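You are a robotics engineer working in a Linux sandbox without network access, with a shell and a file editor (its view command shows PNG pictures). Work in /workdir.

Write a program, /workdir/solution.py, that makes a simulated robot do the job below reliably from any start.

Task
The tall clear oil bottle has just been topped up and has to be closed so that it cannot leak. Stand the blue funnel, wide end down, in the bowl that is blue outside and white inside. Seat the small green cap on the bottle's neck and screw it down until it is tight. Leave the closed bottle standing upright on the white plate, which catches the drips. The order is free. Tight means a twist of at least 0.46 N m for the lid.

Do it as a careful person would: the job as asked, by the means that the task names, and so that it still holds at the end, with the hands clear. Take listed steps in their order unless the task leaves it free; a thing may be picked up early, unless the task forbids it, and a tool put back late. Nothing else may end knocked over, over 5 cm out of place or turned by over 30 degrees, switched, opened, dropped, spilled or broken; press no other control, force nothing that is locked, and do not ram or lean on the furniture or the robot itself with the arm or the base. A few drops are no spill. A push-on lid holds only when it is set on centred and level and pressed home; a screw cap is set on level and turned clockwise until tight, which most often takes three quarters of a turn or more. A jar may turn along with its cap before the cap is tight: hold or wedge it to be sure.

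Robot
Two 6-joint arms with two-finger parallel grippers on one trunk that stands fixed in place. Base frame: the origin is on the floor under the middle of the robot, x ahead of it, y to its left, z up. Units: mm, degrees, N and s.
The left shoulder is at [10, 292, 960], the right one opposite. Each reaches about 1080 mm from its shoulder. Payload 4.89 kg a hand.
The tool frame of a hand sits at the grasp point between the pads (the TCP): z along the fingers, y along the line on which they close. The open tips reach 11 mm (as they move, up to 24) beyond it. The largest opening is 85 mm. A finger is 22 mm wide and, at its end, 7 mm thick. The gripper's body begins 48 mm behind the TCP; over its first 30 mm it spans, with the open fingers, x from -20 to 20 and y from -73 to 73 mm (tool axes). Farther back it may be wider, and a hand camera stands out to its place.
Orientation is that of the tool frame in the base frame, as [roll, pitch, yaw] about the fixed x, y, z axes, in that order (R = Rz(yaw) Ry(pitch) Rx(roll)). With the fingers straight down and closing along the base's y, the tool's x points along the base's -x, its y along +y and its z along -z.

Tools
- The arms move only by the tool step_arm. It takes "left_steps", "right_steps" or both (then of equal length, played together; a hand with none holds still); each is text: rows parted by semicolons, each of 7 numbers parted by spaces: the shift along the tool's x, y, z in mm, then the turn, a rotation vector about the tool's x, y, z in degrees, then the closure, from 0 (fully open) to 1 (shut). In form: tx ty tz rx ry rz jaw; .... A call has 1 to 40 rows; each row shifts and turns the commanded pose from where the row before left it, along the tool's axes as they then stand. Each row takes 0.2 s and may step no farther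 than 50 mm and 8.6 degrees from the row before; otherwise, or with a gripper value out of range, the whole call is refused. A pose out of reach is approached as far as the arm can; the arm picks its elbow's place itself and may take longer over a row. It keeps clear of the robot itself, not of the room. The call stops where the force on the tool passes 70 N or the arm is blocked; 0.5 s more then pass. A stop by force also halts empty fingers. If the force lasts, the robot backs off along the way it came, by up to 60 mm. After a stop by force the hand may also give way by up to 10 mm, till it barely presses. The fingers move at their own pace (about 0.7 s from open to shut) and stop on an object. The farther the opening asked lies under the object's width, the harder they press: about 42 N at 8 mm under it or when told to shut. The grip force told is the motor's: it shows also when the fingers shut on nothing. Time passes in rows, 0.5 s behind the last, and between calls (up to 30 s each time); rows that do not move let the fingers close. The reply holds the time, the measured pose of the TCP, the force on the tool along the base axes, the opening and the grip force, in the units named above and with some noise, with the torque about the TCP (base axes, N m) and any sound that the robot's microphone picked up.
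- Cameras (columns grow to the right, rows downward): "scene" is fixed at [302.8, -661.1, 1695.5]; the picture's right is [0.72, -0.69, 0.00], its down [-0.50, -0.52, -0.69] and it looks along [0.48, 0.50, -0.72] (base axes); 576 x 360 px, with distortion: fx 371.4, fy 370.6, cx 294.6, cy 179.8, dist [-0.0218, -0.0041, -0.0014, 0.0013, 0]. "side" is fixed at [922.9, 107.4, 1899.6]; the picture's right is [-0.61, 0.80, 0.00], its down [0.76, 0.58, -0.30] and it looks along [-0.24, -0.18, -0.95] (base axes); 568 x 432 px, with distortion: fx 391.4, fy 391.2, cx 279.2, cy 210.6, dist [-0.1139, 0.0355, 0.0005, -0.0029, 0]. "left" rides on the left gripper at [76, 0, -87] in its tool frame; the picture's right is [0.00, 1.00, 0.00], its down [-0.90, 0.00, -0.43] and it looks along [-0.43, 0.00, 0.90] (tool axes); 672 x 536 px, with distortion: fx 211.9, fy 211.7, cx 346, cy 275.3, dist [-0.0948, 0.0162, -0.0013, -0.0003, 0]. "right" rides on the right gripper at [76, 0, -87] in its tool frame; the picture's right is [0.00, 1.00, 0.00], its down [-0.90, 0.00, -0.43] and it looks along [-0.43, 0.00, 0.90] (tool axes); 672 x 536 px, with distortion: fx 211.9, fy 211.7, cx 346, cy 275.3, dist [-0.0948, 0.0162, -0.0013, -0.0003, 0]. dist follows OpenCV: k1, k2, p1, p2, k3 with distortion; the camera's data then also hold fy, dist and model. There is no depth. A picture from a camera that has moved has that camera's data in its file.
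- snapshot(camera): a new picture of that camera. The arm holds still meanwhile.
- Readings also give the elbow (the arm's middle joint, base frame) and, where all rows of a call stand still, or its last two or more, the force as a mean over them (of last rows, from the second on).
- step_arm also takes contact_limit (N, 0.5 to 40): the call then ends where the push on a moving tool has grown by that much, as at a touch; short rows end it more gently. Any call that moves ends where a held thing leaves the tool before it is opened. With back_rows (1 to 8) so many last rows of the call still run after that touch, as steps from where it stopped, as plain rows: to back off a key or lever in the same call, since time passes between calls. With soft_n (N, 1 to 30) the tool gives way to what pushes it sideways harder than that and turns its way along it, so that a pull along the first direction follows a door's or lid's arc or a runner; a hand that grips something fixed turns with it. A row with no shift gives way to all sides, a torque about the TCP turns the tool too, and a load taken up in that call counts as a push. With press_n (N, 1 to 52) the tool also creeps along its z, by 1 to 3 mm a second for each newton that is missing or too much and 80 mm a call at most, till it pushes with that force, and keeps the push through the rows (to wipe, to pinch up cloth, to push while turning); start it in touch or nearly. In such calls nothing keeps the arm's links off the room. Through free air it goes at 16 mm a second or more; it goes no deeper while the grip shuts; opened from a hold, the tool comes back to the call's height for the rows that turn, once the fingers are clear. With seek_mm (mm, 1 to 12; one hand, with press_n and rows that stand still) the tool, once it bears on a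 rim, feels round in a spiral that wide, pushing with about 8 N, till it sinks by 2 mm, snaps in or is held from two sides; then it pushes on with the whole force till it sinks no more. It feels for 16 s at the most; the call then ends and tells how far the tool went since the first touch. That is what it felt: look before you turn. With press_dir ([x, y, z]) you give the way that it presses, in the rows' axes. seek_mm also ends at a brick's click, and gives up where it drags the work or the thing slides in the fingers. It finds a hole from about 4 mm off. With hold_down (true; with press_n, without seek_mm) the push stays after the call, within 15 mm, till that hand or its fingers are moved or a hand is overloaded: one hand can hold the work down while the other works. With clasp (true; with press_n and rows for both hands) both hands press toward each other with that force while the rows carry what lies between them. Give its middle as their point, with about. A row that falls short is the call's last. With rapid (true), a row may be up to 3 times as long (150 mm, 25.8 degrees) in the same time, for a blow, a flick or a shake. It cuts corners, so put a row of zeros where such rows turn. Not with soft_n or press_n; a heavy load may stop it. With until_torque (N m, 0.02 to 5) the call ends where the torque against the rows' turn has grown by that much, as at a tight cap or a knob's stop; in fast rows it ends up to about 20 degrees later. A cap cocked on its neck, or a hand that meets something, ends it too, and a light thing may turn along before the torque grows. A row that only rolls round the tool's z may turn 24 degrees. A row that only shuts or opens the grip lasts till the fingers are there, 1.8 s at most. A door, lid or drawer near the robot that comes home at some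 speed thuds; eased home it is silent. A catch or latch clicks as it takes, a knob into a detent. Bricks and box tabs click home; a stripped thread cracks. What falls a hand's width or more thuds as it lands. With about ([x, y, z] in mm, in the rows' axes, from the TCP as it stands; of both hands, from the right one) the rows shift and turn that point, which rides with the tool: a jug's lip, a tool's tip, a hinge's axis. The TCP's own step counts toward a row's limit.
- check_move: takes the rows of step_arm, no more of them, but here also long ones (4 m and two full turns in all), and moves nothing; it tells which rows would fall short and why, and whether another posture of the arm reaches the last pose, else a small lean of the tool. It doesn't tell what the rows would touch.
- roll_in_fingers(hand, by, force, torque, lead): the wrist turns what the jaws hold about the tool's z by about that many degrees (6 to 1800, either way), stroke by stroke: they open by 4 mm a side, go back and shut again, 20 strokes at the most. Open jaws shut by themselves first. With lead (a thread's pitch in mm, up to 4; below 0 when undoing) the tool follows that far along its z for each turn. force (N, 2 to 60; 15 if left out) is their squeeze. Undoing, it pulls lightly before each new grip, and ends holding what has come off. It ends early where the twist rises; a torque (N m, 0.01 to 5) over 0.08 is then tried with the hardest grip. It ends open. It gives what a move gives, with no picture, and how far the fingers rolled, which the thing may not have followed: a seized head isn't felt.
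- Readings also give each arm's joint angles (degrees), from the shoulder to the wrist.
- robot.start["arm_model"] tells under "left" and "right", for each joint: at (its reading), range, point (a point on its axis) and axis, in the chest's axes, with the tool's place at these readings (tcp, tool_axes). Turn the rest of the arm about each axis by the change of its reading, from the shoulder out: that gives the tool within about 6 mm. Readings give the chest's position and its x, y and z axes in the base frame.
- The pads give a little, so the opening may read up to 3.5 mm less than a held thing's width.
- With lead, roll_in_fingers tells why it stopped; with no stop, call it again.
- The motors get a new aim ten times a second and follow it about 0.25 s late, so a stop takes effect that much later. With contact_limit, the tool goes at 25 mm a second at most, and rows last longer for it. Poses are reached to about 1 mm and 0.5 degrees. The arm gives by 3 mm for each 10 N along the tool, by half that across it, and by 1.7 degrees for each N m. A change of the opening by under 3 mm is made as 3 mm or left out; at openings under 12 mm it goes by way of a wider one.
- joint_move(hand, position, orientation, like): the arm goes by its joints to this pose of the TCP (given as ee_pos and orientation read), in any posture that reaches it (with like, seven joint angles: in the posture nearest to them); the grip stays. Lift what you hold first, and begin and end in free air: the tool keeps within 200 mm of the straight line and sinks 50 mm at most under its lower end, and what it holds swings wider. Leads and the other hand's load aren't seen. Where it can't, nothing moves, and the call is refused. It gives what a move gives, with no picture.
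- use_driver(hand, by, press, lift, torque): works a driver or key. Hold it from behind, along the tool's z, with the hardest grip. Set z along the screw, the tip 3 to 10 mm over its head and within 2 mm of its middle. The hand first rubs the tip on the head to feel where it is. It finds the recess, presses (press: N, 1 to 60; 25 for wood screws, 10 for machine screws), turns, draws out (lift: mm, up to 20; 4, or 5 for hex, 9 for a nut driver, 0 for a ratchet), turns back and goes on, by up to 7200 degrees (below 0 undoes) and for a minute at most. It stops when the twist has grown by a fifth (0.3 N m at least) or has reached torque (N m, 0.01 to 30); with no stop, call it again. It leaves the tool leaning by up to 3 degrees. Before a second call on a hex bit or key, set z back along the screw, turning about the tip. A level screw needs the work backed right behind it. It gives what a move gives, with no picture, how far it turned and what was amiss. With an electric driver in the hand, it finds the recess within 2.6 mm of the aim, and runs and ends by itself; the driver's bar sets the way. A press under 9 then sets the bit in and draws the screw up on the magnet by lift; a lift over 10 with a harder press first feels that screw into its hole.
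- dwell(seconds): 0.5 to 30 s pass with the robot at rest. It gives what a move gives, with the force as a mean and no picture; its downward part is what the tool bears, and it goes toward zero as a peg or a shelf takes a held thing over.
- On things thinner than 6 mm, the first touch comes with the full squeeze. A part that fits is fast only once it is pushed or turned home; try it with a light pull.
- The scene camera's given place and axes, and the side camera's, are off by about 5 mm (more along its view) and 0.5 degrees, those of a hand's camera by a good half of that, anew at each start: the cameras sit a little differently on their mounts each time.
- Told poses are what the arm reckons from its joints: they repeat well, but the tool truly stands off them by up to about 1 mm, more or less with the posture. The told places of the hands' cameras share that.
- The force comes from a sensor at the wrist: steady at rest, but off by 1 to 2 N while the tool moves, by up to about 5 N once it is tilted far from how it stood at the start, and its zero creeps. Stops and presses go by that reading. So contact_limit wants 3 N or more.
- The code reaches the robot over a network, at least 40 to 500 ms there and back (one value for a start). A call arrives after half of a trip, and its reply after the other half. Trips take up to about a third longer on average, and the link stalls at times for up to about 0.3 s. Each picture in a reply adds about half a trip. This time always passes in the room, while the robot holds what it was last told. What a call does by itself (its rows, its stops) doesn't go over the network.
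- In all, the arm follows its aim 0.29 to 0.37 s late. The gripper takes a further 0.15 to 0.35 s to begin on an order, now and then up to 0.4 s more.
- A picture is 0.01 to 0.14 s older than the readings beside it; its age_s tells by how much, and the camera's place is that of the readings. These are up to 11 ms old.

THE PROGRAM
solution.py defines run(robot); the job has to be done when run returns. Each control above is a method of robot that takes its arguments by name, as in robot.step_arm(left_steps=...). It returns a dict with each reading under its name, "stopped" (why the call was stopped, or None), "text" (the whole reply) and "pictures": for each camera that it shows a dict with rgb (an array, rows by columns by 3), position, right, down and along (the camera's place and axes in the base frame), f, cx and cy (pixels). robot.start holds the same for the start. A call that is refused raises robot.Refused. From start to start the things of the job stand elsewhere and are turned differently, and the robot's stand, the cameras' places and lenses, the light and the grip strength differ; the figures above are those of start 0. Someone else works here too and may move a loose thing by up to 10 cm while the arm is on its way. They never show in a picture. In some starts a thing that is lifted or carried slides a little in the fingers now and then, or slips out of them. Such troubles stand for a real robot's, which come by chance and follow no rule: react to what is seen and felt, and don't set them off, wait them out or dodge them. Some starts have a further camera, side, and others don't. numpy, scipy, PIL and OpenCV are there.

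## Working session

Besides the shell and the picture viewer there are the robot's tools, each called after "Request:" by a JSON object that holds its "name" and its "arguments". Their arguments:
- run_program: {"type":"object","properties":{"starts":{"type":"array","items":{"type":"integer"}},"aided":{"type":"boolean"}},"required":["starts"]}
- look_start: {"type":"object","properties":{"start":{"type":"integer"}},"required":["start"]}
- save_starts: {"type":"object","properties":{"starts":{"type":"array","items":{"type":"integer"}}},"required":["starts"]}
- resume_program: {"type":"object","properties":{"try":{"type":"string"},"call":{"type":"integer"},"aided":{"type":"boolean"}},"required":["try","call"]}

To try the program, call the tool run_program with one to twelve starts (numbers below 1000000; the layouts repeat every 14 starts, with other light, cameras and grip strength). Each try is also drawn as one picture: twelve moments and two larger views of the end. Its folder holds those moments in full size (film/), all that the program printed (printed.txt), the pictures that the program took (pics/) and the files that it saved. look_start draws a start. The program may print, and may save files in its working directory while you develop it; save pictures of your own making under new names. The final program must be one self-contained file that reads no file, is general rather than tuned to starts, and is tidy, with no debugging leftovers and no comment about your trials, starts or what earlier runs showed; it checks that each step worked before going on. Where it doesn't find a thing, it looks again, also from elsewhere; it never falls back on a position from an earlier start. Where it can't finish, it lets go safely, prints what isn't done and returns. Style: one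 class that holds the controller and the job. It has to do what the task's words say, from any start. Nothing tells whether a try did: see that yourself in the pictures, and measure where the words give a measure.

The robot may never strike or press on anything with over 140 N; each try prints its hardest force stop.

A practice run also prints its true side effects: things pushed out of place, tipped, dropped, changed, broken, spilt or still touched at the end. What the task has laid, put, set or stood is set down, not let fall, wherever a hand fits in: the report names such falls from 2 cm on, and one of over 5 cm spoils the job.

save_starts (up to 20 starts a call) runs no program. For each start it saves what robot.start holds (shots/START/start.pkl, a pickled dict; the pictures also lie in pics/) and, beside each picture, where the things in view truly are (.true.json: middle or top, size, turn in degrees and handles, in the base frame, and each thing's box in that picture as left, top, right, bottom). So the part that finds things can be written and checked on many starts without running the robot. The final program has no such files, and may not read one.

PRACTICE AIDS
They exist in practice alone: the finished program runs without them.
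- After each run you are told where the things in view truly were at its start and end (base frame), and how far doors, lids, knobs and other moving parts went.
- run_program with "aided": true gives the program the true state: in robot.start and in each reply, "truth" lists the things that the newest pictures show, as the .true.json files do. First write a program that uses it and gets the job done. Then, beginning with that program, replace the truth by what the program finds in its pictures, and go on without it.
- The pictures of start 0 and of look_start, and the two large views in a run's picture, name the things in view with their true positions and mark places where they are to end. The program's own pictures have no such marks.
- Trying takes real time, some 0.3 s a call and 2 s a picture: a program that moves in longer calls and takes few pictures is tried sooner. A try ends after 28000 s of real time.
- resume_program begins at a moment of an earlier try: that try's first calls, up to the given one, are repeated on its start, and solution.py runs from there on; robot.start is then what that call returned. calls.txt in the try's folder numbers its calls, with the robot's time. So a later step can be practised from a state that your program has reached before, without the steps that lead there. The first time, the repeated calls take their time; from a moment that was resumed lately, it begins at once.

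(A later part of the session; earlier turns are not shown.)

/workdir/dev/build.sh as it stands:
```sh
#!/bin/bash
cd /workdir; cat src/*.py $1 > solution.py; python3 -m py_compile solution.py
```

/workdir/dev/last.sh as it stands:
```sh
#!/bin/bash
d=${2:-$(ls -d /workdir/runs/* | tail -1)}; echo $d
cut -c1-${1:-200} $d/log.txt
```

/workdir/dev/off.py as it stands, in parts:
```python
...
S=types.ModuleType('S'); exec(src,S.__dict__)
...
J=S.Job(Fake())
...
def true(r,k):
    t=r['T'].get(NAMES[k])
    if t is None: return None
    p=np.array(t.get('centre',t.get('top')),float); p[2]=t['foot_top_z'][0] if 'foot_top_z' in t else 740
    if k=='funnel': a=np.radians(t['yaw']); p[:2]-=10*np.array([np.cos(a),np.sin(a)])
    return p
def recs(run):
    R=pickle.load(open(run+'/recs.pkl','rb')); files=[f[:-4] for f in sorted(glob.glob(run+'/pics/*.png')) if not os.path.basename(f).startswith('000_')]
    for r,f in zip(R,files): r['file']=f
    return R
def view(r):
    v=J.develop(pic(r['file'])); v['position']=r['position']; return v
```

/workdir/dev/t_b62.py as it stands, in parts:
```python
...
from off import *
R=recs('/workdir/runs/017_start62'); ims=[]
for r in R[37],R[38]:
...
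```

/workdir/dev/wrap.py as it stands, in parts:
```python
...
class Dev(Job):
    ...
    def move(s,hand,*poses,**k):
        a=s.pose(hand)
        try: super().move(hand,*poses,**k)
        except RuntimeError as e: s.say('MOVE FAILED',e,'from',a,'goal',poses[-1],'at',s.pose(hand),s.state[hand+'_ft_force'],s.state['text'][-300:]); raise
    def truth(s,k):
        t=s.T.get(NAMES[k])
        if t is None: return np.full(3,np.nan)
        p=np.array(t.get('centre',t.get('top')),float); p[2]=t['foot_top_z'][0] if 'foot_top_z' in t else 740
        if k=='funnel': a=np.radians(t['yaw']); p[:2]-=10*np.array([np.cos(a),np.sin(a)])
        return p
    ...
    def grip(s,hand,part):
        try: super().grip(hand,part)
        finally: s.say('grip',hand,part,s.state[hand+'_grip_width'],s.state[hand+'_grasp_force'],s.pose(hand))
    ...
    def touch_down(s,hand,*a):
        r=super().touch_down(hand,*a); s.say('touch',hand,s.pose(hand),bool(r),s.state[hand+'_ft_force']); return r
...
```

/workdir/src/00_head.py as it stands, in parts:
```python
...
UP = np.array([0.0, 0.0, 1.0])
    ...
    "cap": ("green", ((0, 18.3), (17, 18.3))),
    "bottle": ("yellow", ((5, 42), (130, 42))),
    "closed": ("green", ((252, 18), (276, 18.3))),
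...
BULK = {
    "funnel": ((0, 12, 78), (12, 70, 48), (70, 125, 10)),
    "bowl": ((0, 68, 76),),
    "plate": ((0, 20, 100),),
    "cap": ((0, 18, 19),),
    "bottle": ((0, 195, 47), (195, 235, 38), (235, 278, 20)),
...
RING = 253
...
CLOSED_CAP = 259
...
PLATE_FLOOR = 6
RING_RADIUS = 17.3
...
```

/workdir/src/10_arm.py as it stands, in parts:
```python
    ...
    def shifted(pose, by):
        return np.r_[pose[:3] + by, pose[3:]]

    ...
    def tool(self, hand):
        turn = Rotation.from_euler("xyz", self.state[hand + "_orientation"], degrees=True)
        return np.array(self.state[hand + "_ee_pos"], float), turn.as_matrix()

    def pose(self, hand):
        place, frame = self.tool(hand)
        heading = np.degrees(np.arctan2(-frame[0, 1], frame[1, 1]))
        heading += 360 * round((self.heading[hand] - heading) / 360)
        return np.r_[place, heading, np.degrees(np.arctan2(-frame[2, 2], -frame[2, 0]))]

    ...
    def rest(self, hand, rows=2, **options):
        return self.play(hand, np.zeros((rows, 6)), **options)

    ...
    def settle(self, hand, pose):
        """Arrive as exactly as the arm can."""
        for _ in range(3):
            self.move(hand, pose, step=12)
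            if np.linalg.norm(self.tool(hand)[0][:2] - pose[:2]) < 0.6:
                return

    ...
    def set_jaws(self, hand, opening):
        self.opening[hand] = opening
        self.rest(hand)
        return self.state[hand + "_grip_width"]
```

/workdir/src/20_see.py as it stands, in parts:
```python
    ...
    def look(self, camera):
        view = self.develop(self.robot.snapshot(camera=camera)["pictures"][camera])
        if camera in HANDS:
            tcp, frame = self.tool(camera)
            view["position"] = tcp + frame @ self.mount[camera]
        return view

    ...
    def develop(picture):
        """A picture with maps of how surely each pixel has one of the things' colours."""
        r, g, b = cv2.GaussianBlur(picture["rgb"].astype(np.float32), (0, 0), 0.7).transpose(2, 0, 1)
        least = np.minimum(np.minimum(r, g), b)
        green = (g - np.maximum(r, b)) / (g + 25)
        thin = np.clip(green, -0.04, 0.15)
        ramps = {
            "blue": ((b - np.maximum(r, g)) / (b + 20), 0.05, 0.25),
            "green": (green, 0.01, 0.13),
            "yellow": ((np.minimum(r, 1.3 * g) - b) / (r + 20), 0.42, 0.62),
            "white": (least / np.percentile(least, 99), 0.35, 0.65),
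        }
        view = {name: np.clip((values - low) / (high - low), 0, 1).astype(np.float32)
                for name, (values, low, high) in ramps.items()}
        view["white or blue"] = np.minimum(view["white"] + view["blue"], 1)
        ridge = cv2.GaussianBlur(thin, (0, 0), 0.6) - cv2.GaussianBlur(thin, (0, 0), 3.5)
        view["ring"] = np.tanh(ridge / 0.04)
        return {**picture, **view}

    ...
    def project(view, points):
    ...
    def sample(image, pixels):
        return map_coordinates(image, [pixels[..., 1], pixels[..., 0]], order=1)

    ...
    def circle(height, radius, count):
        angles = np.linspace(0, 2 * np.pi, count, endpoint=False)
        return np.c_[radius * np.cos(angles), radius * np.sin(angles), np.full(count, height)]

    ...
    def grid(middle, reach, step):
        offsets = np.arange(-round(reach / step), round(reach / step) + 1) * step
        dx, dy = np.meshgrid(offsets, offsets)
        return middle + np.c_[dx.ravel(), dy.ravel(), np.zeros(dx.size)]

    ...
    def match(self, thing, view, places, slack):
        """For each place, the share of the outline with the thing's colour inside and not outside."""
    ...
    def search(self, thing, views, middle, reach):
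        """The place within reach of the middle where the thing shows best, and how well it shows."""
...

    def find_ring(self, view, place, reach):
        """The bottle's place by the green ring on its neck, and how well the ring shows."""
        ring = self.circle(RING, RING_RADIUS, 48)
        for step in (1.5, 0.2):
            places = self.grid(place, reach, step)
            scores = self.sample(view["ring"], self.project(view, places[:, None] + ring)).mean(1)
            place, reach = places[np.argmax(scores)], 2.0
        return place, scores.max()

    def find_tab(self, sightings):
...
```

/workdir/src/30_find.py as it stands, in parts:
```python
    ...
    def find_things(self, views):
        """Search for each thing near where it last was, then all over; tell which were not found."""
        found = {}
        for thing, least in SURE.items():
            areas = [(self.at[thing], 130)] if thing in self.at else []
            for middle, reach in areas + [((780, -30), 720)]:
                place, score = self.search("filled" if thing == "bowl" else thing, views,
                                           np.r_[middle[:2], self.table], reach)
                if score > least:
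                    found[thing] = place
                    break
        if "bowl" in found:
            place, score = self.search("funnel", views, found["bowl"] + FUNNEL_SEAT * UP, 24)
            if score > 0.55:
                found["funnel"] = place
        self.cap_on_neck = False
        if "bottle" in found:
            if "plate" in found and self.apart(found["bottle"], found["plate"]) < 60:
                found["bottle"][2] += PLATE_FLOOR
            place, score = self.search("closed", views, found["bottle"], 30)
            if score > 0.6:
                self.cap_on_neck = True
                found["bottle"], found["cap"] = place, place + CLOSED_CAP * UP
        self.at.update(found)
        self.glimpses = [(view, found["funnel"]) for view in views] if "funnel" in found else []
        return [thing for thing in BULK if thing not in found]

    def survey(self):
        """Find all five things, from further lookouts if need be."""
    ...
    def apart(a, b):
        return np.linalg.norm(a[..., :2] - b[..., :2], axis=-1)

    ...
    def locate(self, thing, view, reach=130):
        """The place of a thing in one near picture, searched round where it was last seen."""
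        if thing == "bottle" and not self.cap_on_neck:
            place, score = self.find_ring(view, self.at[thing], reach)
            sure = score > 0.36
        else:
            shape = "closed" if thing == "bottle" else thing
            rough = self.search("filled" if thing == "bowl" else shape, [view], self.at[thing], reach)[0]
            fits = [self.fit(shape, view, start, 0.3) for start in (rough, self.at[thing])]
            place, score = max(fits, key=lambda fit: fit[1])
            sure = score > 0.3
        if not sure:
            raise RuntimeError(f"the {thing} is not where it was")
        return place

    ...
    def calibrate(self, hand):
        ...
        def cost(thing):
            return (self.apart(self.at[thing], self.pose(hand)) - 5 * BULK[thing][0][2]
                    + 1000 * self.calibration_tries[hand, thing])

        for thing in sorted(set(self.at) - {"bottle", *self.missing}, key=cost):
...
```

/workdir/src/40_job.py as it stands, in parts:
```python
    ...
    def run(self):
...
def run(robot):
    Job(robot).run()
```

View /tmp/b62.png

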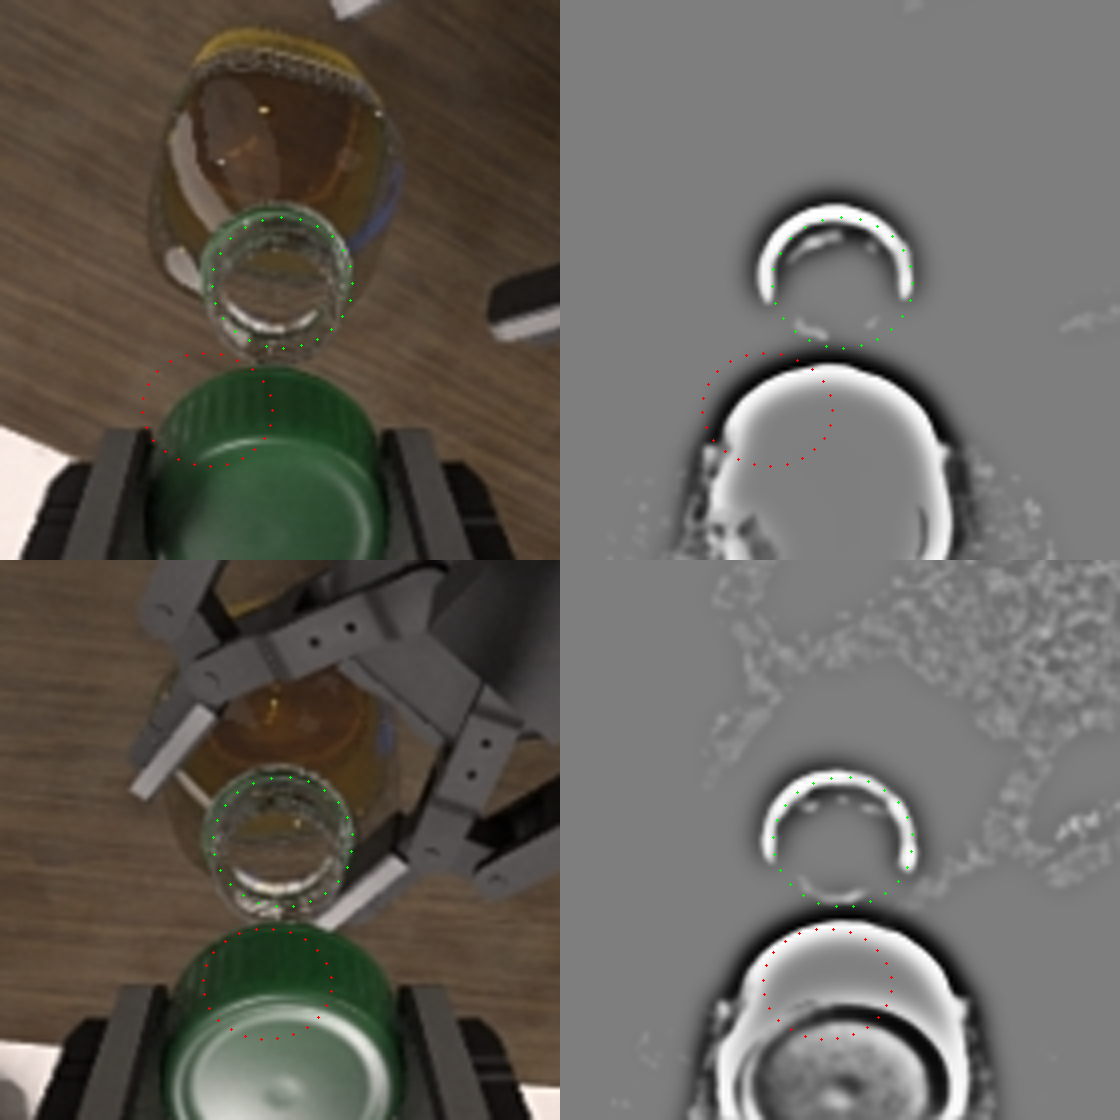

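```bash
cd /workdir && python3 - <<'EOF'
def sub(path, old, new):
    s=open(path).read()
    assert s.count(old)==1, (path, old[:60], s.count(old))
    open(path,'w').write(s.replace(old,new))
sub('src/20_see.py','''        view["ring"] = np.tanh(ridge / 0.04)
''','''        solid = cv2.dilate(cv2.erode(view["green"], np.ones((9, 9))), np.ones((19, 19)))
        view["ring"] = np.tanh(ridge / 0.04) * (1 - solid)
''')
sub('src/00_head.py','((5, 42), (130, 42))','((5, 42), (90, 42))')
sub('src/20_see.py','''    def find_ring(self, view, place, reach):
        """The bottle's place by the green ring on its neck, and how well the ring shows."""
        ring = self.circle(RING, RING_RADIUS, 48)
        for step in (1.5, 0.2):
            places = self.grid(place, reach, step)
            scores = self.sample(view["ring"], self.project(view, places[:, None] + ring)).mean(1)
            place, reach = places[np.argmax(scores)], 2.0
        return place, scores.max()
''','''    def match_ring(self, view, places):
        """For each place of the open bottle, how well the green ring on its neck shows."""
        return self.sample(view["ring"], self.project(view, places[:, None] + self.circle(RING, RING_RADIUS, 48))).mean(1)

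    def find_ring(self, view, place, reach):
        """The bottle's place by the ring on its neck, rather near than far, and how well that shows."""
        for step in (1.5, 0.2):
            places = self.grid(place, reach, step)
            scores = self.match_ring(view, places)
            best = np.argmax(scores - self.apart(places, place) / 1500)
            place, reach = places[best], 2.0
        return place, scores[best]
''')
sub('src/30_find.py','''                found["bottle"][2] += PLATE_FLOOR
            place, score = self.search("closed", views, found["bottle"], 30)
            if score > 0.6:
                self.cap_on_neck = True
                found["bottle"], found["cap"] = place, place + CLOSED_CAP * UP
''','''                found["bottle"][2] += PLATE_FLOOR
            place, score = self.search("closed", views, found["bottle"], 60)
            if score > 0.6:
                self.cap_on_neck = True
                found["bottle"], found["cap"] = place, place + CLOSED_CAP * UP
            else:
                places = self.grid(found["bottle"], 45, 2.5)
                scores = sum(self.match("bottle", view, places, 9.6) + self.match_ring(view, places) for view in views)
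                found["bottle"] = places[np.argmax(scores)]
''')
EOF
cat > dev/t_ring3.py <<'EOF'
import sys; sys.path.insert(0,'/workdir/dev')
from off import *
from multiprocessing import Pool
def one(run):
    R=recs(run); out=[]
    for r in R:
        c=true(r,'cap'); t=true(r,'bottle')
        cal=r['caller']
        if not ({'hold_bottle','close_bottle','carry_bottle','close_in'}&set(cal)) or 'stand_funnel' in cal or 'take_cap' in cal or cal[-1] in('cap_depth','cap_in_hand','carry_bottle'): continue
        if c is not None and abs(c[2]-999)<12 or c is not None and abs(c[2]-1005)<8: continue
        v=view(r); p,q=J.find_ring(v,r['at']['bottle'],130)
        pl=J.grid(t,130,1.5); pl=pl[np.linalg.norm(pl-t,axis=1)>10]
        out.append((run[-7:],r['n'],cal[-1],round(float(np.linalg.norm((p-t)[:2])),1),round(float(q),2),round(float(J.match_ring(v,pl).max()),2)))
    return out
with Pool(2) as P: A=sum(P.map(one,sorted(glob.glob('/workdir/runs/01[57]_*'))),[])
print(len(A))
for k,sg in ((3,-1),(4,1),(5,-1)):
    print(sorted(A,key=lambda a:sg*a[k])[:6])
EOF
time python3 dev/t_ring3.py
```

```text
212
[('start61', 19, 'close_in', 5.1, 0.59, 0.17), ('start47', 33, 'close_in', 4.8, 0.49, 0.16), ('start54', 20, 'close_in', 4.3, 0.52, 0.22), ('start48', 55, 'close_in', 4.2, 0.63, 0.17), ('start56', 26, 'close_in', 4.0, 0.52, 0.19), ('start62', 23, 'close_in', 3.7, 0.62, 0.2)]
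[('start61', 20, 'close_in', 2.3, 0.29, 0.2), ('start57', 52, 'close_in', 0.6, 0.43, 0.17), ('start48', 56, 'close_in', 2.5, 0.44, 0.15), ('start57', 24, 'close_in', 0.6, 0.44, 0.16), ('start59', 19, 'close_in', 2.4, 0.46, 0.1), ('start62', 39, 'circle_round', 1.2, 0.46, 0.2)]
[('start60', 24, 'close_in', 1.7, 0.65, 0.32), ('start60', 20, 'close_in', 2.5, 0.64, 0.3), ('start57', 39, 'close_in', 2.0, 0.71, 0.28), ('start58', 20, 'close_in', 2.9, 0.48, 0.28), ('start60', 21, 'close_in', 2.9, 0.51, 0.28), ('start62', 27, 'close_in', 1.7, 0.64, 0.28)]
real	0m30.802s
user	0m50.447s
sys	0m8.176s
```

```bash
cd /workdir && cat > dev/t_surv.py <<'EOF'
import sys; sys.path.insert(0,'/workdir/dev')
from off import *
from multiprocessing import Pool
def one(run):
    R=recs(run); out=[]
    sv=[r for r in R if r['caller'][-1]=='survey' or r['caller'][-2]=='survey']
    prs=list(zip(sv[0::2],sv[1::2]))
    for a,b in [prs[0]]+prs[2:][-3:]:
        J.at={}; J.table=750. if a is prs[0][0] else 740.
        V=[view(a),view(b)]; m=J.find_things(V)
        e={k:(np.linalg.norm((J.at[k]-true(b,k))[:2]) if k in J.at and true(b,k) is not None else np.nan) for k in S.BULK}
        out.append(' '.join('%.0f'%x for x in e.values())+(' N' if J.cap_on_neck else '')+(' B' if 'funnel' in J.at and J.at['funnel'][2]>770 else '')+(str(m) if m else '')+' (%.2f)'%J.search('bottle',V,J.at['bottle'],12)[1])
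    return run[-7:]+' | '+' | '.join(out)
with Pool(2) as P:
    for l in P.map(one,sorted(glob.glob(sys.argv[1]))): print(l)
EOF
time python3 dev/t_surv.py '/workdir/runs/01[57]_*'
```

```text
start43 | 2 5 8 nan 18 (0.46) | 4 3 1 2 1 B (0.26) | 4 1 1 2 2 N B (0.27) | 4 4 1 2 2 N B (0.48)
start44 | 4 8 9 nan 13 (0.37) | 1 2 1 1 2 B (0.39) | 1 3 1 0 0 N B (0.39) | 1 3 2 3 3 N B (0.42)
start45 | 5 11 5 nan 10 (0.33) | 2 7 4 2 1 B (0.40) | 2 7 4 2 2 B (0.32)
start46 | 7 7 13 nan 12 (0.36) | 3 3 0 1 3 (0.29) | 3 3 4 1 3 (0.29) | 1 0 0 1 3 (0.29)
start47 | 7 5 6 nan 11 (0.39) | 4 1 4 2 5 B (0.38) | 4 1 7 1 1 N B (0.31) | 4 1 4 9 9 N B (0.22)
start48 | 11 16 14 nan 16 (0.45) | 6 5 4 3 0 B (0.35) | 3 5 4 1 1 N B (0.45) | 6 5 4 2 2 N B (0.32)
start49 | 7 10 4 nan 8 (0.42) | 3 2 5 4 2 B (0.39) | 3 2 5 1 1 N B (0.33) | 3 2 5 3 3 N B (0.25)
start50 | 5 9 12 nan 17 (0.46) | 6 4 3 1 3 B (0.36) | 7 4 3 4 4 N B (0.43) | 6 4 3 5 5 N B (0.34)
start51 | 6 9 7 nan 10 (0.37) | 2 3 3 2 2 B (0.40) | 2 3 3 2 2 N B (0.38) | 2 3 1 2 2 N B (0.38)
start52 | 11 14 5 nan 15 (0.38) | 2 1 8 3 2 B (0.45) | 2 5 8 4 4 N B (0.44) | 2 1 8 8 8 N B (0.25)
start53 | 5 4 9 nan 6 (0.26) | 2 3 4 1 3 B (0.24) | 2 5 4 4 4 N B (0.23) | 2 3 4 1 1 N B (0.27)
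start54 | 3 6 6 nan 5 (0.39) | 1 2 3 2 0 B (0.49) | 1 5 3 1 1 N B (0.49) | 1 2 2 11 11 N B (0.30)
start55 | 13 7 7 nan 17 (0.32) | 1 1 1 1 1 N (0.26) | 1 1 1 2 2 N (0.25) | 1 1 1 3 3 N B (0.25)
start56 | 0 3 6 nan 7 (0.37) | 4 1 3 3 3 B (0.31) | 4 1 1 2 2 N B (0.38) | 4 1 1 2 2 N B (0.40)
start57 | 2 3 4 nan 10 (0.44) | 4 2 2 4 1 B (0.31) | 3 2 2 4 1 B (0.26) | 4 4 2 4 1 B (0.30)
start58 | 2 5 5 nan 8 (0.38) | 2 4 2 3 3 B (0.29) | 2 4 2 3 3 N B (0.30) | 2 4 3 1 1 N B (0.46)
start59 | 7 9 4 nan 12 (0.42) | 55 2 7 3 2 B (0.31) | 43 2 7 1 1 N B (0.33) | 54 2 4 6 6 N B (0.32)
start60 | 10 6 17 nan 16 (0.33) | 7 1 9 4 4 B (0.36) | 7 1 9 6 6 N B (0.32) | 7 1 7 7 7 N B (0.46)
start61 | 8 7 13 nan 10 (0.40) | nan 5 4 2 7['funnel'] (0.39) | 4 5 6 1 1 N B (0.34) | 3 5 4 8 8 N B (0.18)
start62 | 4 8 4 nan 7 (0.49) | nan 754 5 127 3['funnel'] (0.50) | nan 754 5 7 7 N['funnel'] (0.52) | 6 4 2 2 2 N B (0.32)
start63 | 8 11 10 nan 13 (0.32) | 3 4 2 4 4 B (0.37) | 3 4 2 6 6 N B (0.36) | 3 4 2 2 2 N B (0.39)
start64 | 5 5 11 nan 9 (0.47) | 2 5 1 0 3 B (0.50) | 2 5 1 0 0 N B (0.49) | 2 5 1 2 2 N B (0.29)
start65 | 1 7 3 nan 10 (0.42) | 5 5 2 3 1 B (0.47) | 5 5 2 2 2 N B (0.42) | 5 2 4 4 4 N B (0.39)
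start66 | 2 7 7 nan 7 (0.43) | 2 4 2 2 2 B (0.41) | 2 4 2 1 1 N B (0.38) | 2 4 1 11 11 N B (0.29)
real	2m37.638s
user	4m56.912s
sys	0m4.098s
```

```bash
cd /workdir && cat > dev/t_b61.py <<'EOF'
import sys; sys.path.insert(0,'/workdir/dev')
from off import *
ims=[]
for run,n in (('61',20),('57',52)):
    r=recs('/workdir/runs/017_start'+run)[n-1]
    t=true(r,'bottle'); v=view(r); im=v['rgb'].copy(); y=np.repeat(((v['ring']+1)*127).astype(np.uint8)[...,None],3,2)
    c=J.project(v,t+[0,0,253]).astype(int); row=[]; p,q=J.find_ring(v,t,10)
    for I in (im,y):
        I=cv2.resize(np.ascontiguousarray(I[c[1]-60:c[1]+60,c[0]-60:c[0]+60]),None,fx=4,fy=4,interpolation=cv2.INTER_CUBIC)
        for p_,col in ((t,(0,255,0)),(p,(255,0,0))):
            for q in J.project(v,J.circle(253,17.3,24)+p_): cv2.circle(I,tuple(((q-c+60+.5)*4).astype(int)),1,col,-1)
        row.append(I)
    ims.append(np.hstack(row))
cv2.imwrite('/tmp/b61.png',np.vstack(ims)[...,::-1])
EOF
python3 dev/t_b61.py; dev/last.sh 200 runs/017_start61 | grep -A6 "carry" | head -20
```

```text
113 carry right [ 918.   -54.  1016.4   23.1   55. ] [ 859.2  -67.8 1016.4   23.8   55. ] [ 800.5  -81.7 1016.4   24.6   55. ]
113 close_in bottle right [ 918.   -54.  1002.4   23.1   55. ]
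117   locate bottle [4.9 1.3 0.4] q 0.61 look 19
120   locate bottle [ 2.3 -0.2  0.4] q 0.38 look 20
128 grip right neck 31.9 33.8 [ 917.1  -54.  1002.7   23.    54.8]
136 touch right [ 801.2  -82.  1002.8   25.    55.5] True [0.4, 0.4, -5.4]
144 survey plate[-2.8 -3.3] bowl[-3.9  5. ] bottle[4.2 7. ] funnel[-8.3 -1.7] cap[-1.5 -1. ] missing [] on neck False | funnel:[782.4 354.7 798. ] yaw 69.0 tilt 1 bottle tilt 0
--
278 carry right [ 794.5  -80.1 1039.4   24.8   85. ] [ 775.9 -341.2 1039.4    6.3   85. ] [ 757.2 -602.3 1039.4  -14.7   85. ]
278 close_in bottle right [ 794.5  -80.1 1007.4   24.8   85. ]
280   locate bottle [ 2.4 -0.3  0.4] q 1.00 look 37
283   locate bottle [3.1 0.2 0.4] q 1.00 look 38
291 grip right neck 35.9 33.8 [ 799.1  -81.7 1007.3   24.7   85.2]
304   locate plate [-1.6  0.1  0.4] q 0.73 look 39
306   locate plate [-1.5  0.1  0.4] q 0.72 look 40
```

View /tmp/b61.png

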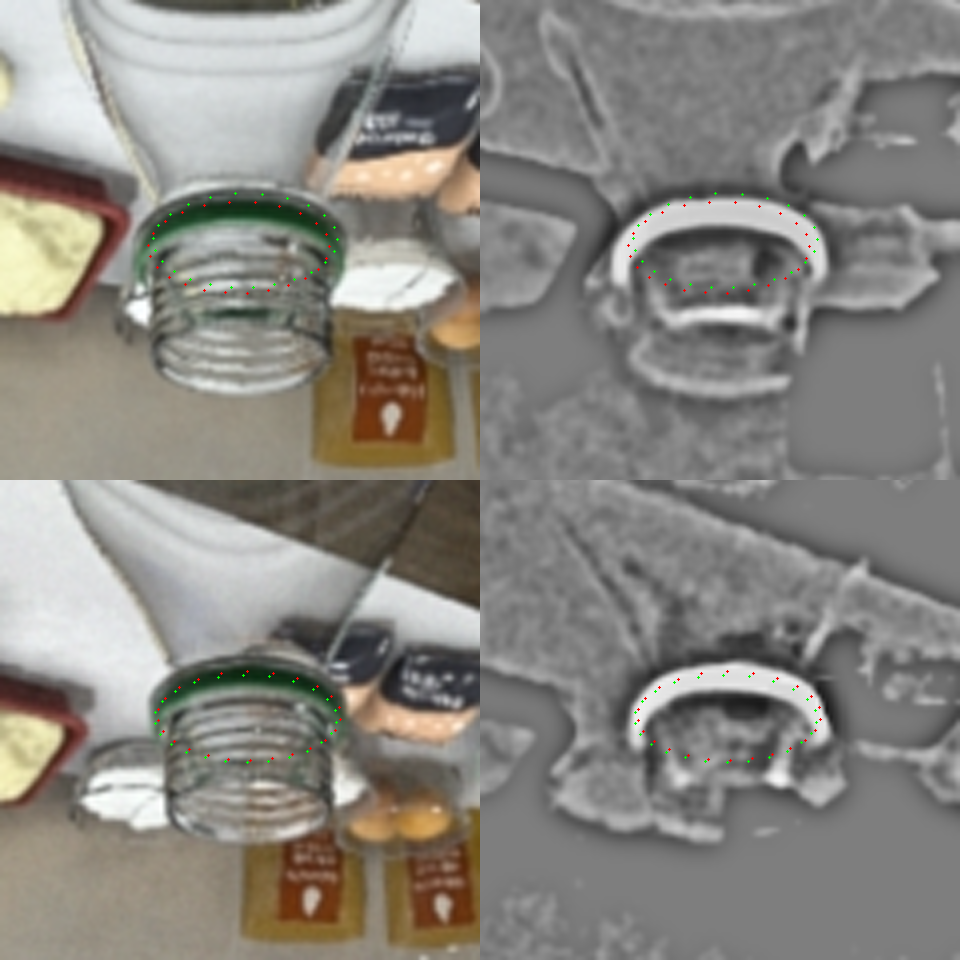

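```bash
cd /workdir && dev/last.sh 150 runs/017_start61 | grep -E "locate|round"; grep -h "round" runs/017_*/log.txt | cut -c1-100
```

```text
32   locate bowl [ 2.1 -0.1  0.4] q 0.91 look 5
36   locate bowl [ 1.1 -0.7  0.4] q 1.00 look 6
40   locate bowl [-0.1 -0.9  0.4] q 1.00 look 7
44   locate bowl [-0.1 -1.3  0.4] q 1.00 look 8
44 round left bowl err [ 0.5 -1.   0.4] mount [-0.1 -0.6  1. ]
53   locate plate [-0.3  2.8  0.5] q 0.66 look 9
57   locate plate [ 2.9 -0.5  0.4] q 0.90 look 10
61   locate plate [0.3 1.9 0.4] q 1.00 look 11
65   locate plate [-2.   0.5  0.4] q 1.00 look 12
65 round right plate err [ 0.2 -0.3  0.4] mount [-0.7 -2.5  0.7]
74   locate funnel [-1.  -0.4  0.4] q 0.89 look 13
77   locate funnel [-1.2 -0.4  0.4] q 0.89 look 14
91   locate bowl [-1.1 -1.1  0.4] q 0.62 look 15
93   locate bowl [-0.9 -1.   0.4] q 0.59 look 16
117   locate bottle [4.9 1.3 0.4] q 0.61 look 19
120   locate bottle [ 2.3 -0.2  0.4] q 0.38 look 20
152   locate cap [1.6 1.5 0.4] q 1.00 look 23
159   locate cap [ 2.  -2.3  0.4] q 1.00 look 24
165   locate cap [ 2.5 -0.3  0.4] q 1.00 look 25
165 round right cap err [ 0.3 -0.6  0.4] mount [2.  0.5 0.8]
167   locate cap [4.1 0.2 0.4] q 0.96 look 26
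182   locate bottle [ 2.1 -0.5  0.4] q 0.74 look 28
186   locate bottle [ 1.9 -0.7  0.4] q 0.77 look 29
189   locate bottle [ 1.9 -0.9  0.4] q 0.76 look 30
200   locate bottle [ 0.7 -0.7  0.4] q 0.71 look 31
205   locate bottle [-0.2  0.8  0.4] q 0.77 look 32
211   locate bottle [-1.5 -0.4  0.4] q 0.82 look 33
211 round right bottle err [-0.5 -1.1  0.4] mount [0.9 0.6 0.4]
280   locate bottle [ 2.4 -0.3  0.4] q 1.00 look 37
283   locate bottle [3.1 0.2 0.4] q 1.00 look 38
304   locate plate [-1.6  0.1  0.4] q 0.73 look 39
306   locate plate [-1.5  0.1  0.4] q 0.72 look 40
41 round left bowl err [ 0.1 -0.3  0.6] mount [-0.9 -1.8  0.7]
61 round right plate err [0.7 0.1 0.6] mount [-1.4  3.5  1.6]
92 round right cap err [ 0.5 -0.4  0.6] mount [-0.1 -0.6 -0.2]
136 round right bottle err [0.3 0.2 0.6] mount [-1.  -0.6 -0.3]
43 round left bowl err [ 0.4 -0.2  0.3] mount [ 2.1 -0.7  0.7]
64 round right plate err [ 0.2 -0.1  0.3] mount [1.4 1.7 0.5]
189 round right cap err [ 0.3 -0.3  0.3] mount [-0.1 -0.2 -0.1]
236 round right bottle err [0.9 0.1 0.3] mount [-0.4  0.1 -0.1]
37 round left bowl err [ 0.3 -0.5 -0.6] mount [ 2.3 -1.   1.3]
54 round right plate err [-0.7 -0.  -0.6] mount [2.4 0.5 2.3]
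45 round left bowl err [0.5 0.1 0.2] mount [ 2.  -1.5  0.6]
65 round right plate err [1.  0.3 0.2] mount [ 0.5  0.8 -0.2]
162 round right cap err [0.9 0.  0.2] mount [-1.   0.1 -0.3]
209 round right bottle err [ 0.5 -0.2  0.2] mount [-1.2 -0.2 -0.4]
37 round left funnel err [-0.5 -0.5  0.8] mount [-3.  -0.3  3.8]
55 round right plate err [ 0.2 -0.   0.8] mount [1.1 0.7 0.6]
133 round right cap err [0.2 0.1 0.8] mount [-0.3  0.3 -0.1]
173 round right bottle err [ 0.1 -0.1  0.8] mount [-0.5 -0.  -0.1]
38 round left bowl err [ 0.2 -0.5 -0.8] mount [-0.2 -0.4  0.1]
56 round right plate err [-0.8  0.2 -0.8] mount [-0.1 -2.1 -0.3]
169 round right cap err [-0.8 -0.2 -0.8] mount [-0.1  0.2 -0.1]
208 round right bottle err [-0.2 -0.1 -0.8] mount [-0.6  0.1 -0.2]
44 round left bowl err [ 0.5 -1.   0.4] mount [-0.1 -0.6  1. ]
65 round right plate err [ 0.2 -0.3  0.4] mount [-0.7 -2.5  0.7]
165 round right cap err [ 0.3 -0.6  0.4] mount [2.  0.5 0.8]
211 round right bottle err [-0.5 -1.1  0.4] mount [0.9 0.6 0.4]
39 round left funnel err [-0.2 -0.2  0.5] mount [ 4.  -1.4 -4.5]
58 round right plate err [ 0.  -1.6  0.5] mount [0.6 1.1 0.7]
188 round right cap err [ 0.4 -1.8  0.5] mount [-1.4 -0.3 -0.6]
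267 round right cap err [ 0.5 -1.   0.5] mount [-1.3 -0.1 -0.4]
308 round right bottle err [ 0.7 -1.3  0.5] mount [-1.1 -0.4 -0.3]
36 round left funnel err [-0.4 -0.9 -0.2] mount [-1.9 -2.9 -2.9]
53 round right plate err [-0.3 -0.1 -0.2] mount [ 2.6 -2.3  1. ]
136 round right cap err [-0.7 -0.6 -0.2] mount [-1.7  0.3 -0.7]
175 round right bottle err [-0.2 -0.8 -0.2] mount [-1.3 -0.1 -0.5]
37 round left funnel err [-0.3  0.1  0.3] mount [-1.1 -1.2  0.2]
54 round right plate err [0.1 0.8 0.3] mount [1.9 0.6 0.7]
138 round right cap err [-0.2  0.3  0.3] mount [-1.   0.1 -0.4]
178 round right bottle err [0.3 1.1 0.3] mount [-1.  -0.1 -0.4]
42 round left bowl err [ 0.3 -0.2  0.3] mount [-0.2 -1.1  5. ]
62 round right plate err [0.5 0.1 0.3] mount [1.2 3.6 0.6]
117 round right cap err [ 0.3 -0.1  0.3] mount [-1.2 -0.4 -0.5]
165 round right bottle err [-0.  -0.3  0.3] mount [-0.9 -0.5 -0.4]
41 round left funnel err [0.1 0.  0. ] mount [ 4.  -1.3 -3.8]
60 round right plate err [-0.   0.8  0. ] mount [2.8 1.2 1.6]
195 round right cap err [0.2 0.  0. ] mount [-0.4 -0.5 -0.2]
239 round right bottle err [0.3 1.  0. ] mount [-0.5 -0.1 -0.2]
```

```bash
cd /workdir && python3 - <<'EOF'
def sub(path, old, new):
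    s=open(path).read()
    assert s.count(old)==1, (path, old[:60], s.count(old))
    open(path,'w').write(s.replace(old,new))
sub('src/20_see.py','np.ones((9, 9))), np.ones((19, 19)))','np.ones((13, 13))), np.ones((23, 23)))')
sub('src/30_find.py','sure = score > 0.36','sure = score > 0.27')
sub('src/30_find.py','''            return (self.apart(self.at[thing], self.pose(hand)) - 5 * BULK[thing][0][2]
                    + 1000 * self.calibration_tries[hand, thing])
''','''            return self.calibration_tries[hand, thing], thing in ("funnel", "cap"), self.apart(self.at[thing], self.pose(hand))
''')
EOF
cat > /tmp/exp.py <<'EOF'
EOF
sed '/^def run(robot)/,$d' dev/wrap.py > /tmp/exp.py; cat >> /tmp/exp.py <<'EOF'
def run(robot):
    j=Dev(robot); h='left'; j.heading[h]=3; j.opening={'left':0,'right':85}; j.table=740
    j.say=lambda *a: None
    def rel():
        j.look(h); f,b=j.truth('funnel'),j.truth('bowl'); t=j.T['funnel']; a=np.radians(t['yaw']); tab=np.array([np.cos(a),np.sin(a),0]); side=np.cross(UP,tab)
        return f,b,tab,side,f"along {-(f-b)@tab:.1f} across {(f-b)@side:.1f} foot {f[2]-740:.0f} mid {t.get('centre')} tilt {t['tilt']} yaw {t['yaw']} bowl {b[:2]}"
    for along,across,F in ((6,0,5),(12,0,5),(9,3,5),(4,0,5),(14,0,5),(6,-3,5),(6,0,3),(12,0,3),(9,0,8)):
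        f,b,tab,side,s=rel()
        j.move(h,j.shifted(j.pose(h),(b-along*tab+across*side-f)*[1,1,0]),step=10)
        print('---',along,across,F,rel()[-1])
        r=j.touch_down(h,60,3); print('touch',j.pose(h),j.state[h+'_ft_force'],rel()[-1])
        down=j.tool(h)[1].T@-UP
        j.rest(h,8,press_n=F,press_dir=[float(x) for x in down]); print('press',j.pose(h),j.state[h+'_ft_force'],rel()[-1])
        j.set_jaws(h,55); j.rest(h,4); print('open ',j.pose(h),j.state[h+'_ft_force'],rel()[-1])
        if j.T['funnel']['tilt']>10: break
        j.move(h,np.r_[j.truth('funnel')[:2],j.truth('funnel')[2]+106,j.pose(h)[3:]],step=5)
        j.grip(h,'spout'); j.move(h,j.shifted(j.pose(h),22*UP),step=8)
EOF
dev/build.sh /tmp/exp.py
```

```text
(no output)
```

Request:
{"name": "resume_program", "arguments": {"try": "runs/017_start59", "call": 47, "aided": true}}

```text
start 59: the program ran to its end; ended at 91 s after 10 calls; force stops 0; side effects: funnel is still touched; picture: runs/018_start59/film.png
truly, at the start (base frame, mm): funnel middle [706.0, 126.0, 802.0], turned -135.0 degrees; glaze bowl top [769.0, 452.0, 748.0], turned 136.0 degrees; sunflower oil bottle middle [862.0, 87.0, 876.0], turned -70.0 degrees; plate top [694.0, -437.0, 746.0], turned -138.0 degrees; lid middle [680.0, -150.0, 749.0], turned -90.0 degrees
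truly, at the end (base frame, mm): funnel middle [772.0, 459.0, 855.0], turned -105.0 degrees; glaze bowl top [769.0, 451.0, 748.0], turned 136.0 degrees; sunflower oil bottle middle [862.0, 87.0, 876.0], turned -70.0 degrees; plate top [694.0, -437.0, 746.0], turned -138.0 degrees; cereal bowl middle [769.0, 451.0, 774.0], turned 136.0 degrees; sugar bag middle [1016.0, 442.0, 766.0], turned -70.0 degrees; salt bag middle [1019.0, 293.0, 756.0], turned -80.0 degrees; egg middle [1139.0, 377.0, 784.0], turned 95.0 degrees; salt bag middle [1037.0, 195.0, 756.0], turned -62.0 degrees; egg middle [1170.0, 410.0, 764.0], turned 100.0 degrees; egg tub middle [1166.0, 377.0, 768.0], turned -90.0 degrees; egg middle [1164.0, 343.0, 765.0], turned 78.0 degrees; clear plastic tub middle [1139.0, 255.0, 770.0], turned -90.0 degrees
--- 6 0 5 along 5.9 across 0.1 foot 100 mid [768.0, 448.0, 903.0] tilt 0 yaw -106.0 bowl [769. 452.]
touch [771.1 458.5 909.4   2.7  75.3] [0.4, 1.1, 0.9] along 6.6 across -1.2 foot 57 mid [767.0, 448.0, 865.0] tilt 4 yaw -105.0 bowl [769. 451.]
press [770.8 457.7 907.2   2.7  75.2] [-0.2, -1.0, 3.7] along 4.7 across -0.6 foot 54 mid [767.0, 446.0, 863.0] tilt 4 yaw -105.0 bowl [769. 451.]
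open  [771.3 458.9 905.2   2.6  74.8] [-0.2, 0.1, 0.6] along 18.5 across 0.8 foot 36 mid [772.0, 459.0, 855.0] tilt 13 yaw -105.0 bowl [769. 451.]
```

```bash
cd /workdir && python3 - <<'EOF'
s=open('/tmp/exp.py').read()
s=s.replace("((6,0,5),(12,0,5),(9,3,5),(4,0,5),(14,0,5),(6,-3,5),(6,0,3),(12,0,3),(9,0,8))","((10,0,0),(12,0,0),(10.5,3,0),(10.5,-5,0),(13,0,0),(8.5,0,0),(14,0,0),(15,0,0),(16,0,0),(17,0,0))")
s=s.replace("        j.rest(h,8,press_n=F","        if F: j.rest(h,8,press_n=F")
s=s.replace("j.move(h,j.shifted(j.pose(h),(b-along*tab+across*side-f)*[1,1,0]),step=10)","j.settle(h,j.shifted(j.pose(h),(b-along*tab+across*side-f)*[1,1,0]))")
open('/tmp/exp.py','w').write(s)
EOF
dev/build.sh /tmp/exp.py
```

```text
(no output)
```

Request:
{"name": "resume_program", "arguments": {"try": "runs/017_start59", "call": 47, "aided": true}}

```text
start 59: the program ran to its end; ended at 160 s after 70 calls; force stops 0; side effects: funnel is still touched; picture: runs/019_start59/film.png
truly, at the start (base frame, mm): funnel middle [706.0, 126.0, 802.0], turned -135.0 degrees; glaze bowl top [769.0, 452.0, 748.0], turned 136.0 degrees; sunflower oil bottle middle [862.0, 87.0, 876.0], turned -70.0 degrees; plate top [694.0, -437.0, 746.0], turned -138.0 degrees; lid middle [680.0, -150.0, 749.0], turned -90.0 degrees
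truly, at the end (base frame, mm): funnel middle [769.0, 450.0, 848.0], turned -106.0 degrees; glaze bowl top [769.0, 453.0, 748.0], turned 136.0 degrees; sunflower oil bottle middle [862.0, 87.0, 876.0], turned -70.0 degrees; plate top [694.0, -437.0, 746.0], turned -138.0 degrees; cereal bowl middle [769.0, 453.0, 774.0], turned 136.0 degrees; sugar bag middle [1016.0, 442.0, 766.0], turned -70.0 degrees; salt bag middle [1019.0, 293.0, 756.0], turned -80.0 degrees; egg middle [1139.0, 377.0, 784.0], turned 95.0 degrees; salt bag middle [1037.0, 195.0, 756.0], turned -62.0 degrees; egg middle [1170.0, 410.0, 764.0], turned 100.0 degrees; egg tub middle [1166.0, 377.0, 768.0], turned -90.0 degrees; egg middle [1164.0, 343.0, 765.0], turned 78.0 degrees; clear plastic tub middle [1139.0, 255.0, 770.0], turned -90.0 degrees
--- 10 0 0 along 10.0 across 0.0 foot 100 mid [769.0, 452.0, 903.0] tilt 0 yaw -106.0 bowl [769. 452.]
touch [772.  462.1 908.6   2.6  75.2] [0.5, -0.6, 0.9] along 10.0 across 0.0 foot 56 mid [769.0, 452.0, 859.0] tilt 0 yaw -104.0 bowl [769. 452.]
open  [772.  462.1 908.6   2.6  75.2] [-0.1, -0.3, 0.5] along 10.0 across 0.0 foot 56 mid [769.0, 452.0, 859.0] tilt 1 yaw -104.0 bowl [769. 452.]
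--- 12 0 0 along 12.2 across 0.5 foot 77 mid [770.0, 454.0, 880.0] tilt 1 yaw -104.0 bowl [769. 452.]
touch [771.8 463.  901.6   2.7  75.1] [0.1, -0.2, 1.2] along 11.2 across 0.7 foot 55 mid [770.0, 453.0, 859.0] tilt 1 yaw -104.0 bowl [769. 452.]
open  [771.8 464.  902.    2.6  75.1] [0.5, -0.5, 0.0] along 11.0 across -0.2 foot 55 mid [769.0, 453.0, 859.0] tilt 1 yaw -104.0 bowl [769. 452.]
--- 10.5 3 0 along 11.5 across 1.7 foot 77 mid [771.0, 453.0, 881.0] tilt 1 yaw -104.0 bowl [769. 452.]
touch [774.  462.  902.1   2.6  75.3] [0.2, -0.3, 0.7] along 10.5 across 1.9 foot 57 mid [771.0, 452.0, 860.0] tilt 1 yaw -104.0 bowl [769. 452.]
open  [774.  462.  902.2   2.6  75.3] [0.6, -0.8, 0.5] along 11.0 across -0.2 foot 54 mid [769.0, 453.0, 859.0] tilt 1 yaw -104.0 bowl [769. 452.]
--- 10.5 -5 0 along 11.0 across -4.4 foot 78 mid [765.0, 454.0, 881.0] tilt 0 yaw -104.0 bowl [769. 452.]
touch [767.5 463.  903.4   2.7  75.1] [0.2, -0.6, 0.6] along 10.0 across -4.1 foot 59 mid [765.0, 453.0, 862.0] tilt 0 yaw -104.0 bowl [769. 452.]
open  [767.3 464.  903.6   2.7  75.1] [-0.4, -0.2, 0.6] along 11.5 across 1.7 foot 53 mid [771.0, 453.0, 859.0] tilt 2 yaw -104.0 bowl [769. 452.]
--- 13 0 0 along 12.9 across -0.7 foot 77 mid [769.0, 455.0, 882.0] tilt 2 yaw -104.0 bowl [769. 452.]
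touch [771.2 464.6 899.6   2.7  75.1] [-0.2, -1.4, 0.8] along 11.0 across -0.2 foot 55 mid [769.0, 454.0, 860.0] tilt 2 yaw -104.0 bowl [769. 453.]
open  [771.  465.5 899.8   2.7  75.2] [-0.4, -0.2, 0.3] along 12.2 across 0.5 foot 53 mid [770.0, 455.0, 859.0] tilt 2 yaw -104.0 bowl [769. 453.]
--- 8.5 0 0 along 8.8 across -0.7 foot 75 mid [768.0, 452.0, 881.0] tilt 2 yaw -104.0 bowl [769. 453.]
touch [769.6 461.8 907.9   2.7  75.1] [0.7, 0.2, 0.5] along 7.8 across -0.5 foot 61 mid [768.0, 451.0, 868.0] tilt 3 yaw -104.0 bowl [769. 453.]
open  [769.5 461.8 908.    2.7  75.2] [0.3, 0.1, 0.2] along 7.1 across 0.8 foot 24 mid [769.0, 450.0, 848.0] tilt 23 yaw -106.0 bowl [769. 453.]
```

```bash
cd /workdir && python3 - <<'EOF'
s=open('/tmp/exp.py').read()
s=s.replace("((10,0,0),(12,0,0),(10.5,3,0),(10.5,-5,0),(13,0,0),(8.5,0,0),(14,0,0),(15,0,0),(16,0,0),(17,0,0))","((14,0,0),(15,0,0),(14,3,0),(16,0,0),(17,0,0),(18,0,0),(19,0,0))")
open('/tmp/exp.py','w').write(s)
EOF
dev/build.sh /tmp/exp.py
```

```text
(no output)
```

Request:
{"name": "resume_program", "arguments": {"try": "runs/017_start59", "call": 47, "aided": true}}

```text
start 59: the program ran to its end; ended at 88 s after 8 calls; force stops 0; side effects: funnel is still touched; picture: runs/020_start59/film.png
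truly, at the start (base frame, mm): funnel middle [706.0, 126.0, 802.0], turned -135.0 degrees; glaze bowl top [769.0, 452.0, 748.0], turned 136.0 degrees; sunflower oil bottle middle [862.0, 87.0, 876.0], turned -70.0 degrees; plate top [694.0, -437.0, 746.0], turned -138.0 degrees; lid middle [680.0, -150.0, 749.0], turned -90.0 degrees
truly, at the end (base frame, mm): funnel middle [768.0, 446.0, 856.0], turned -101.0 degrees; glaze bowl top [769.0, 452.0, 748.0], turned 136.0 degrees; sunflower oil bottle middle [862.0, 87.0, 876.0], turned -70.0 degrees; plate top [694.0, -437.0, 746.0], turned -138.0 degrees; cereal bowl middle [769.0, 452.0, 774.0], turned 136.0 degrees; sugar bag middle [1016.0, 442.0, 766.0], turned -70.0 degrees; salt bag middle [1019.0, 293.0, 756.0], turned -80.0 degrees; egg middle [1139.0, 377.0, 784.0], turned 95.0 degrees; salt bag middle [1037.0, 195.0, 756.0], turned -62.0 degrees; egg middle [1170.0, 410.0, 764.0], turned 100.0 degrees; egg tub middle [1166.0, 377.0, 768.0], turned -90.0 degrees; egg middle [1164.0, 343.0, 765.0], turned 78.0 degrees; clear plastic tub middle [1139.0, 255.0, 770.0], turned -90.0 degrees
--- 14 0 0 along 14.1 across -0.1 foot 100 mid [770.0, 456.0, 903.0] tilt 0 yaw -106.0 bowl [769. 452.]
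touch [773.5 466.1 915.1   2.6  75.4] [-0.8, -1.6, 0.9] along 14.1 across -0.1 foot 67 mid [770.0, 456.0, 870.0] tilt 0 yaw -106.0 bowl [769. 452.]
open  [773.3 466.1 915.3   2.6  75.1] [0.0, -0.4, 0.5] along 3.9 across 0.2 foot 38 mid [768.0, 446.0, 856.0] tilt 12 yaw -101.0 bowl [769. 452.]
```

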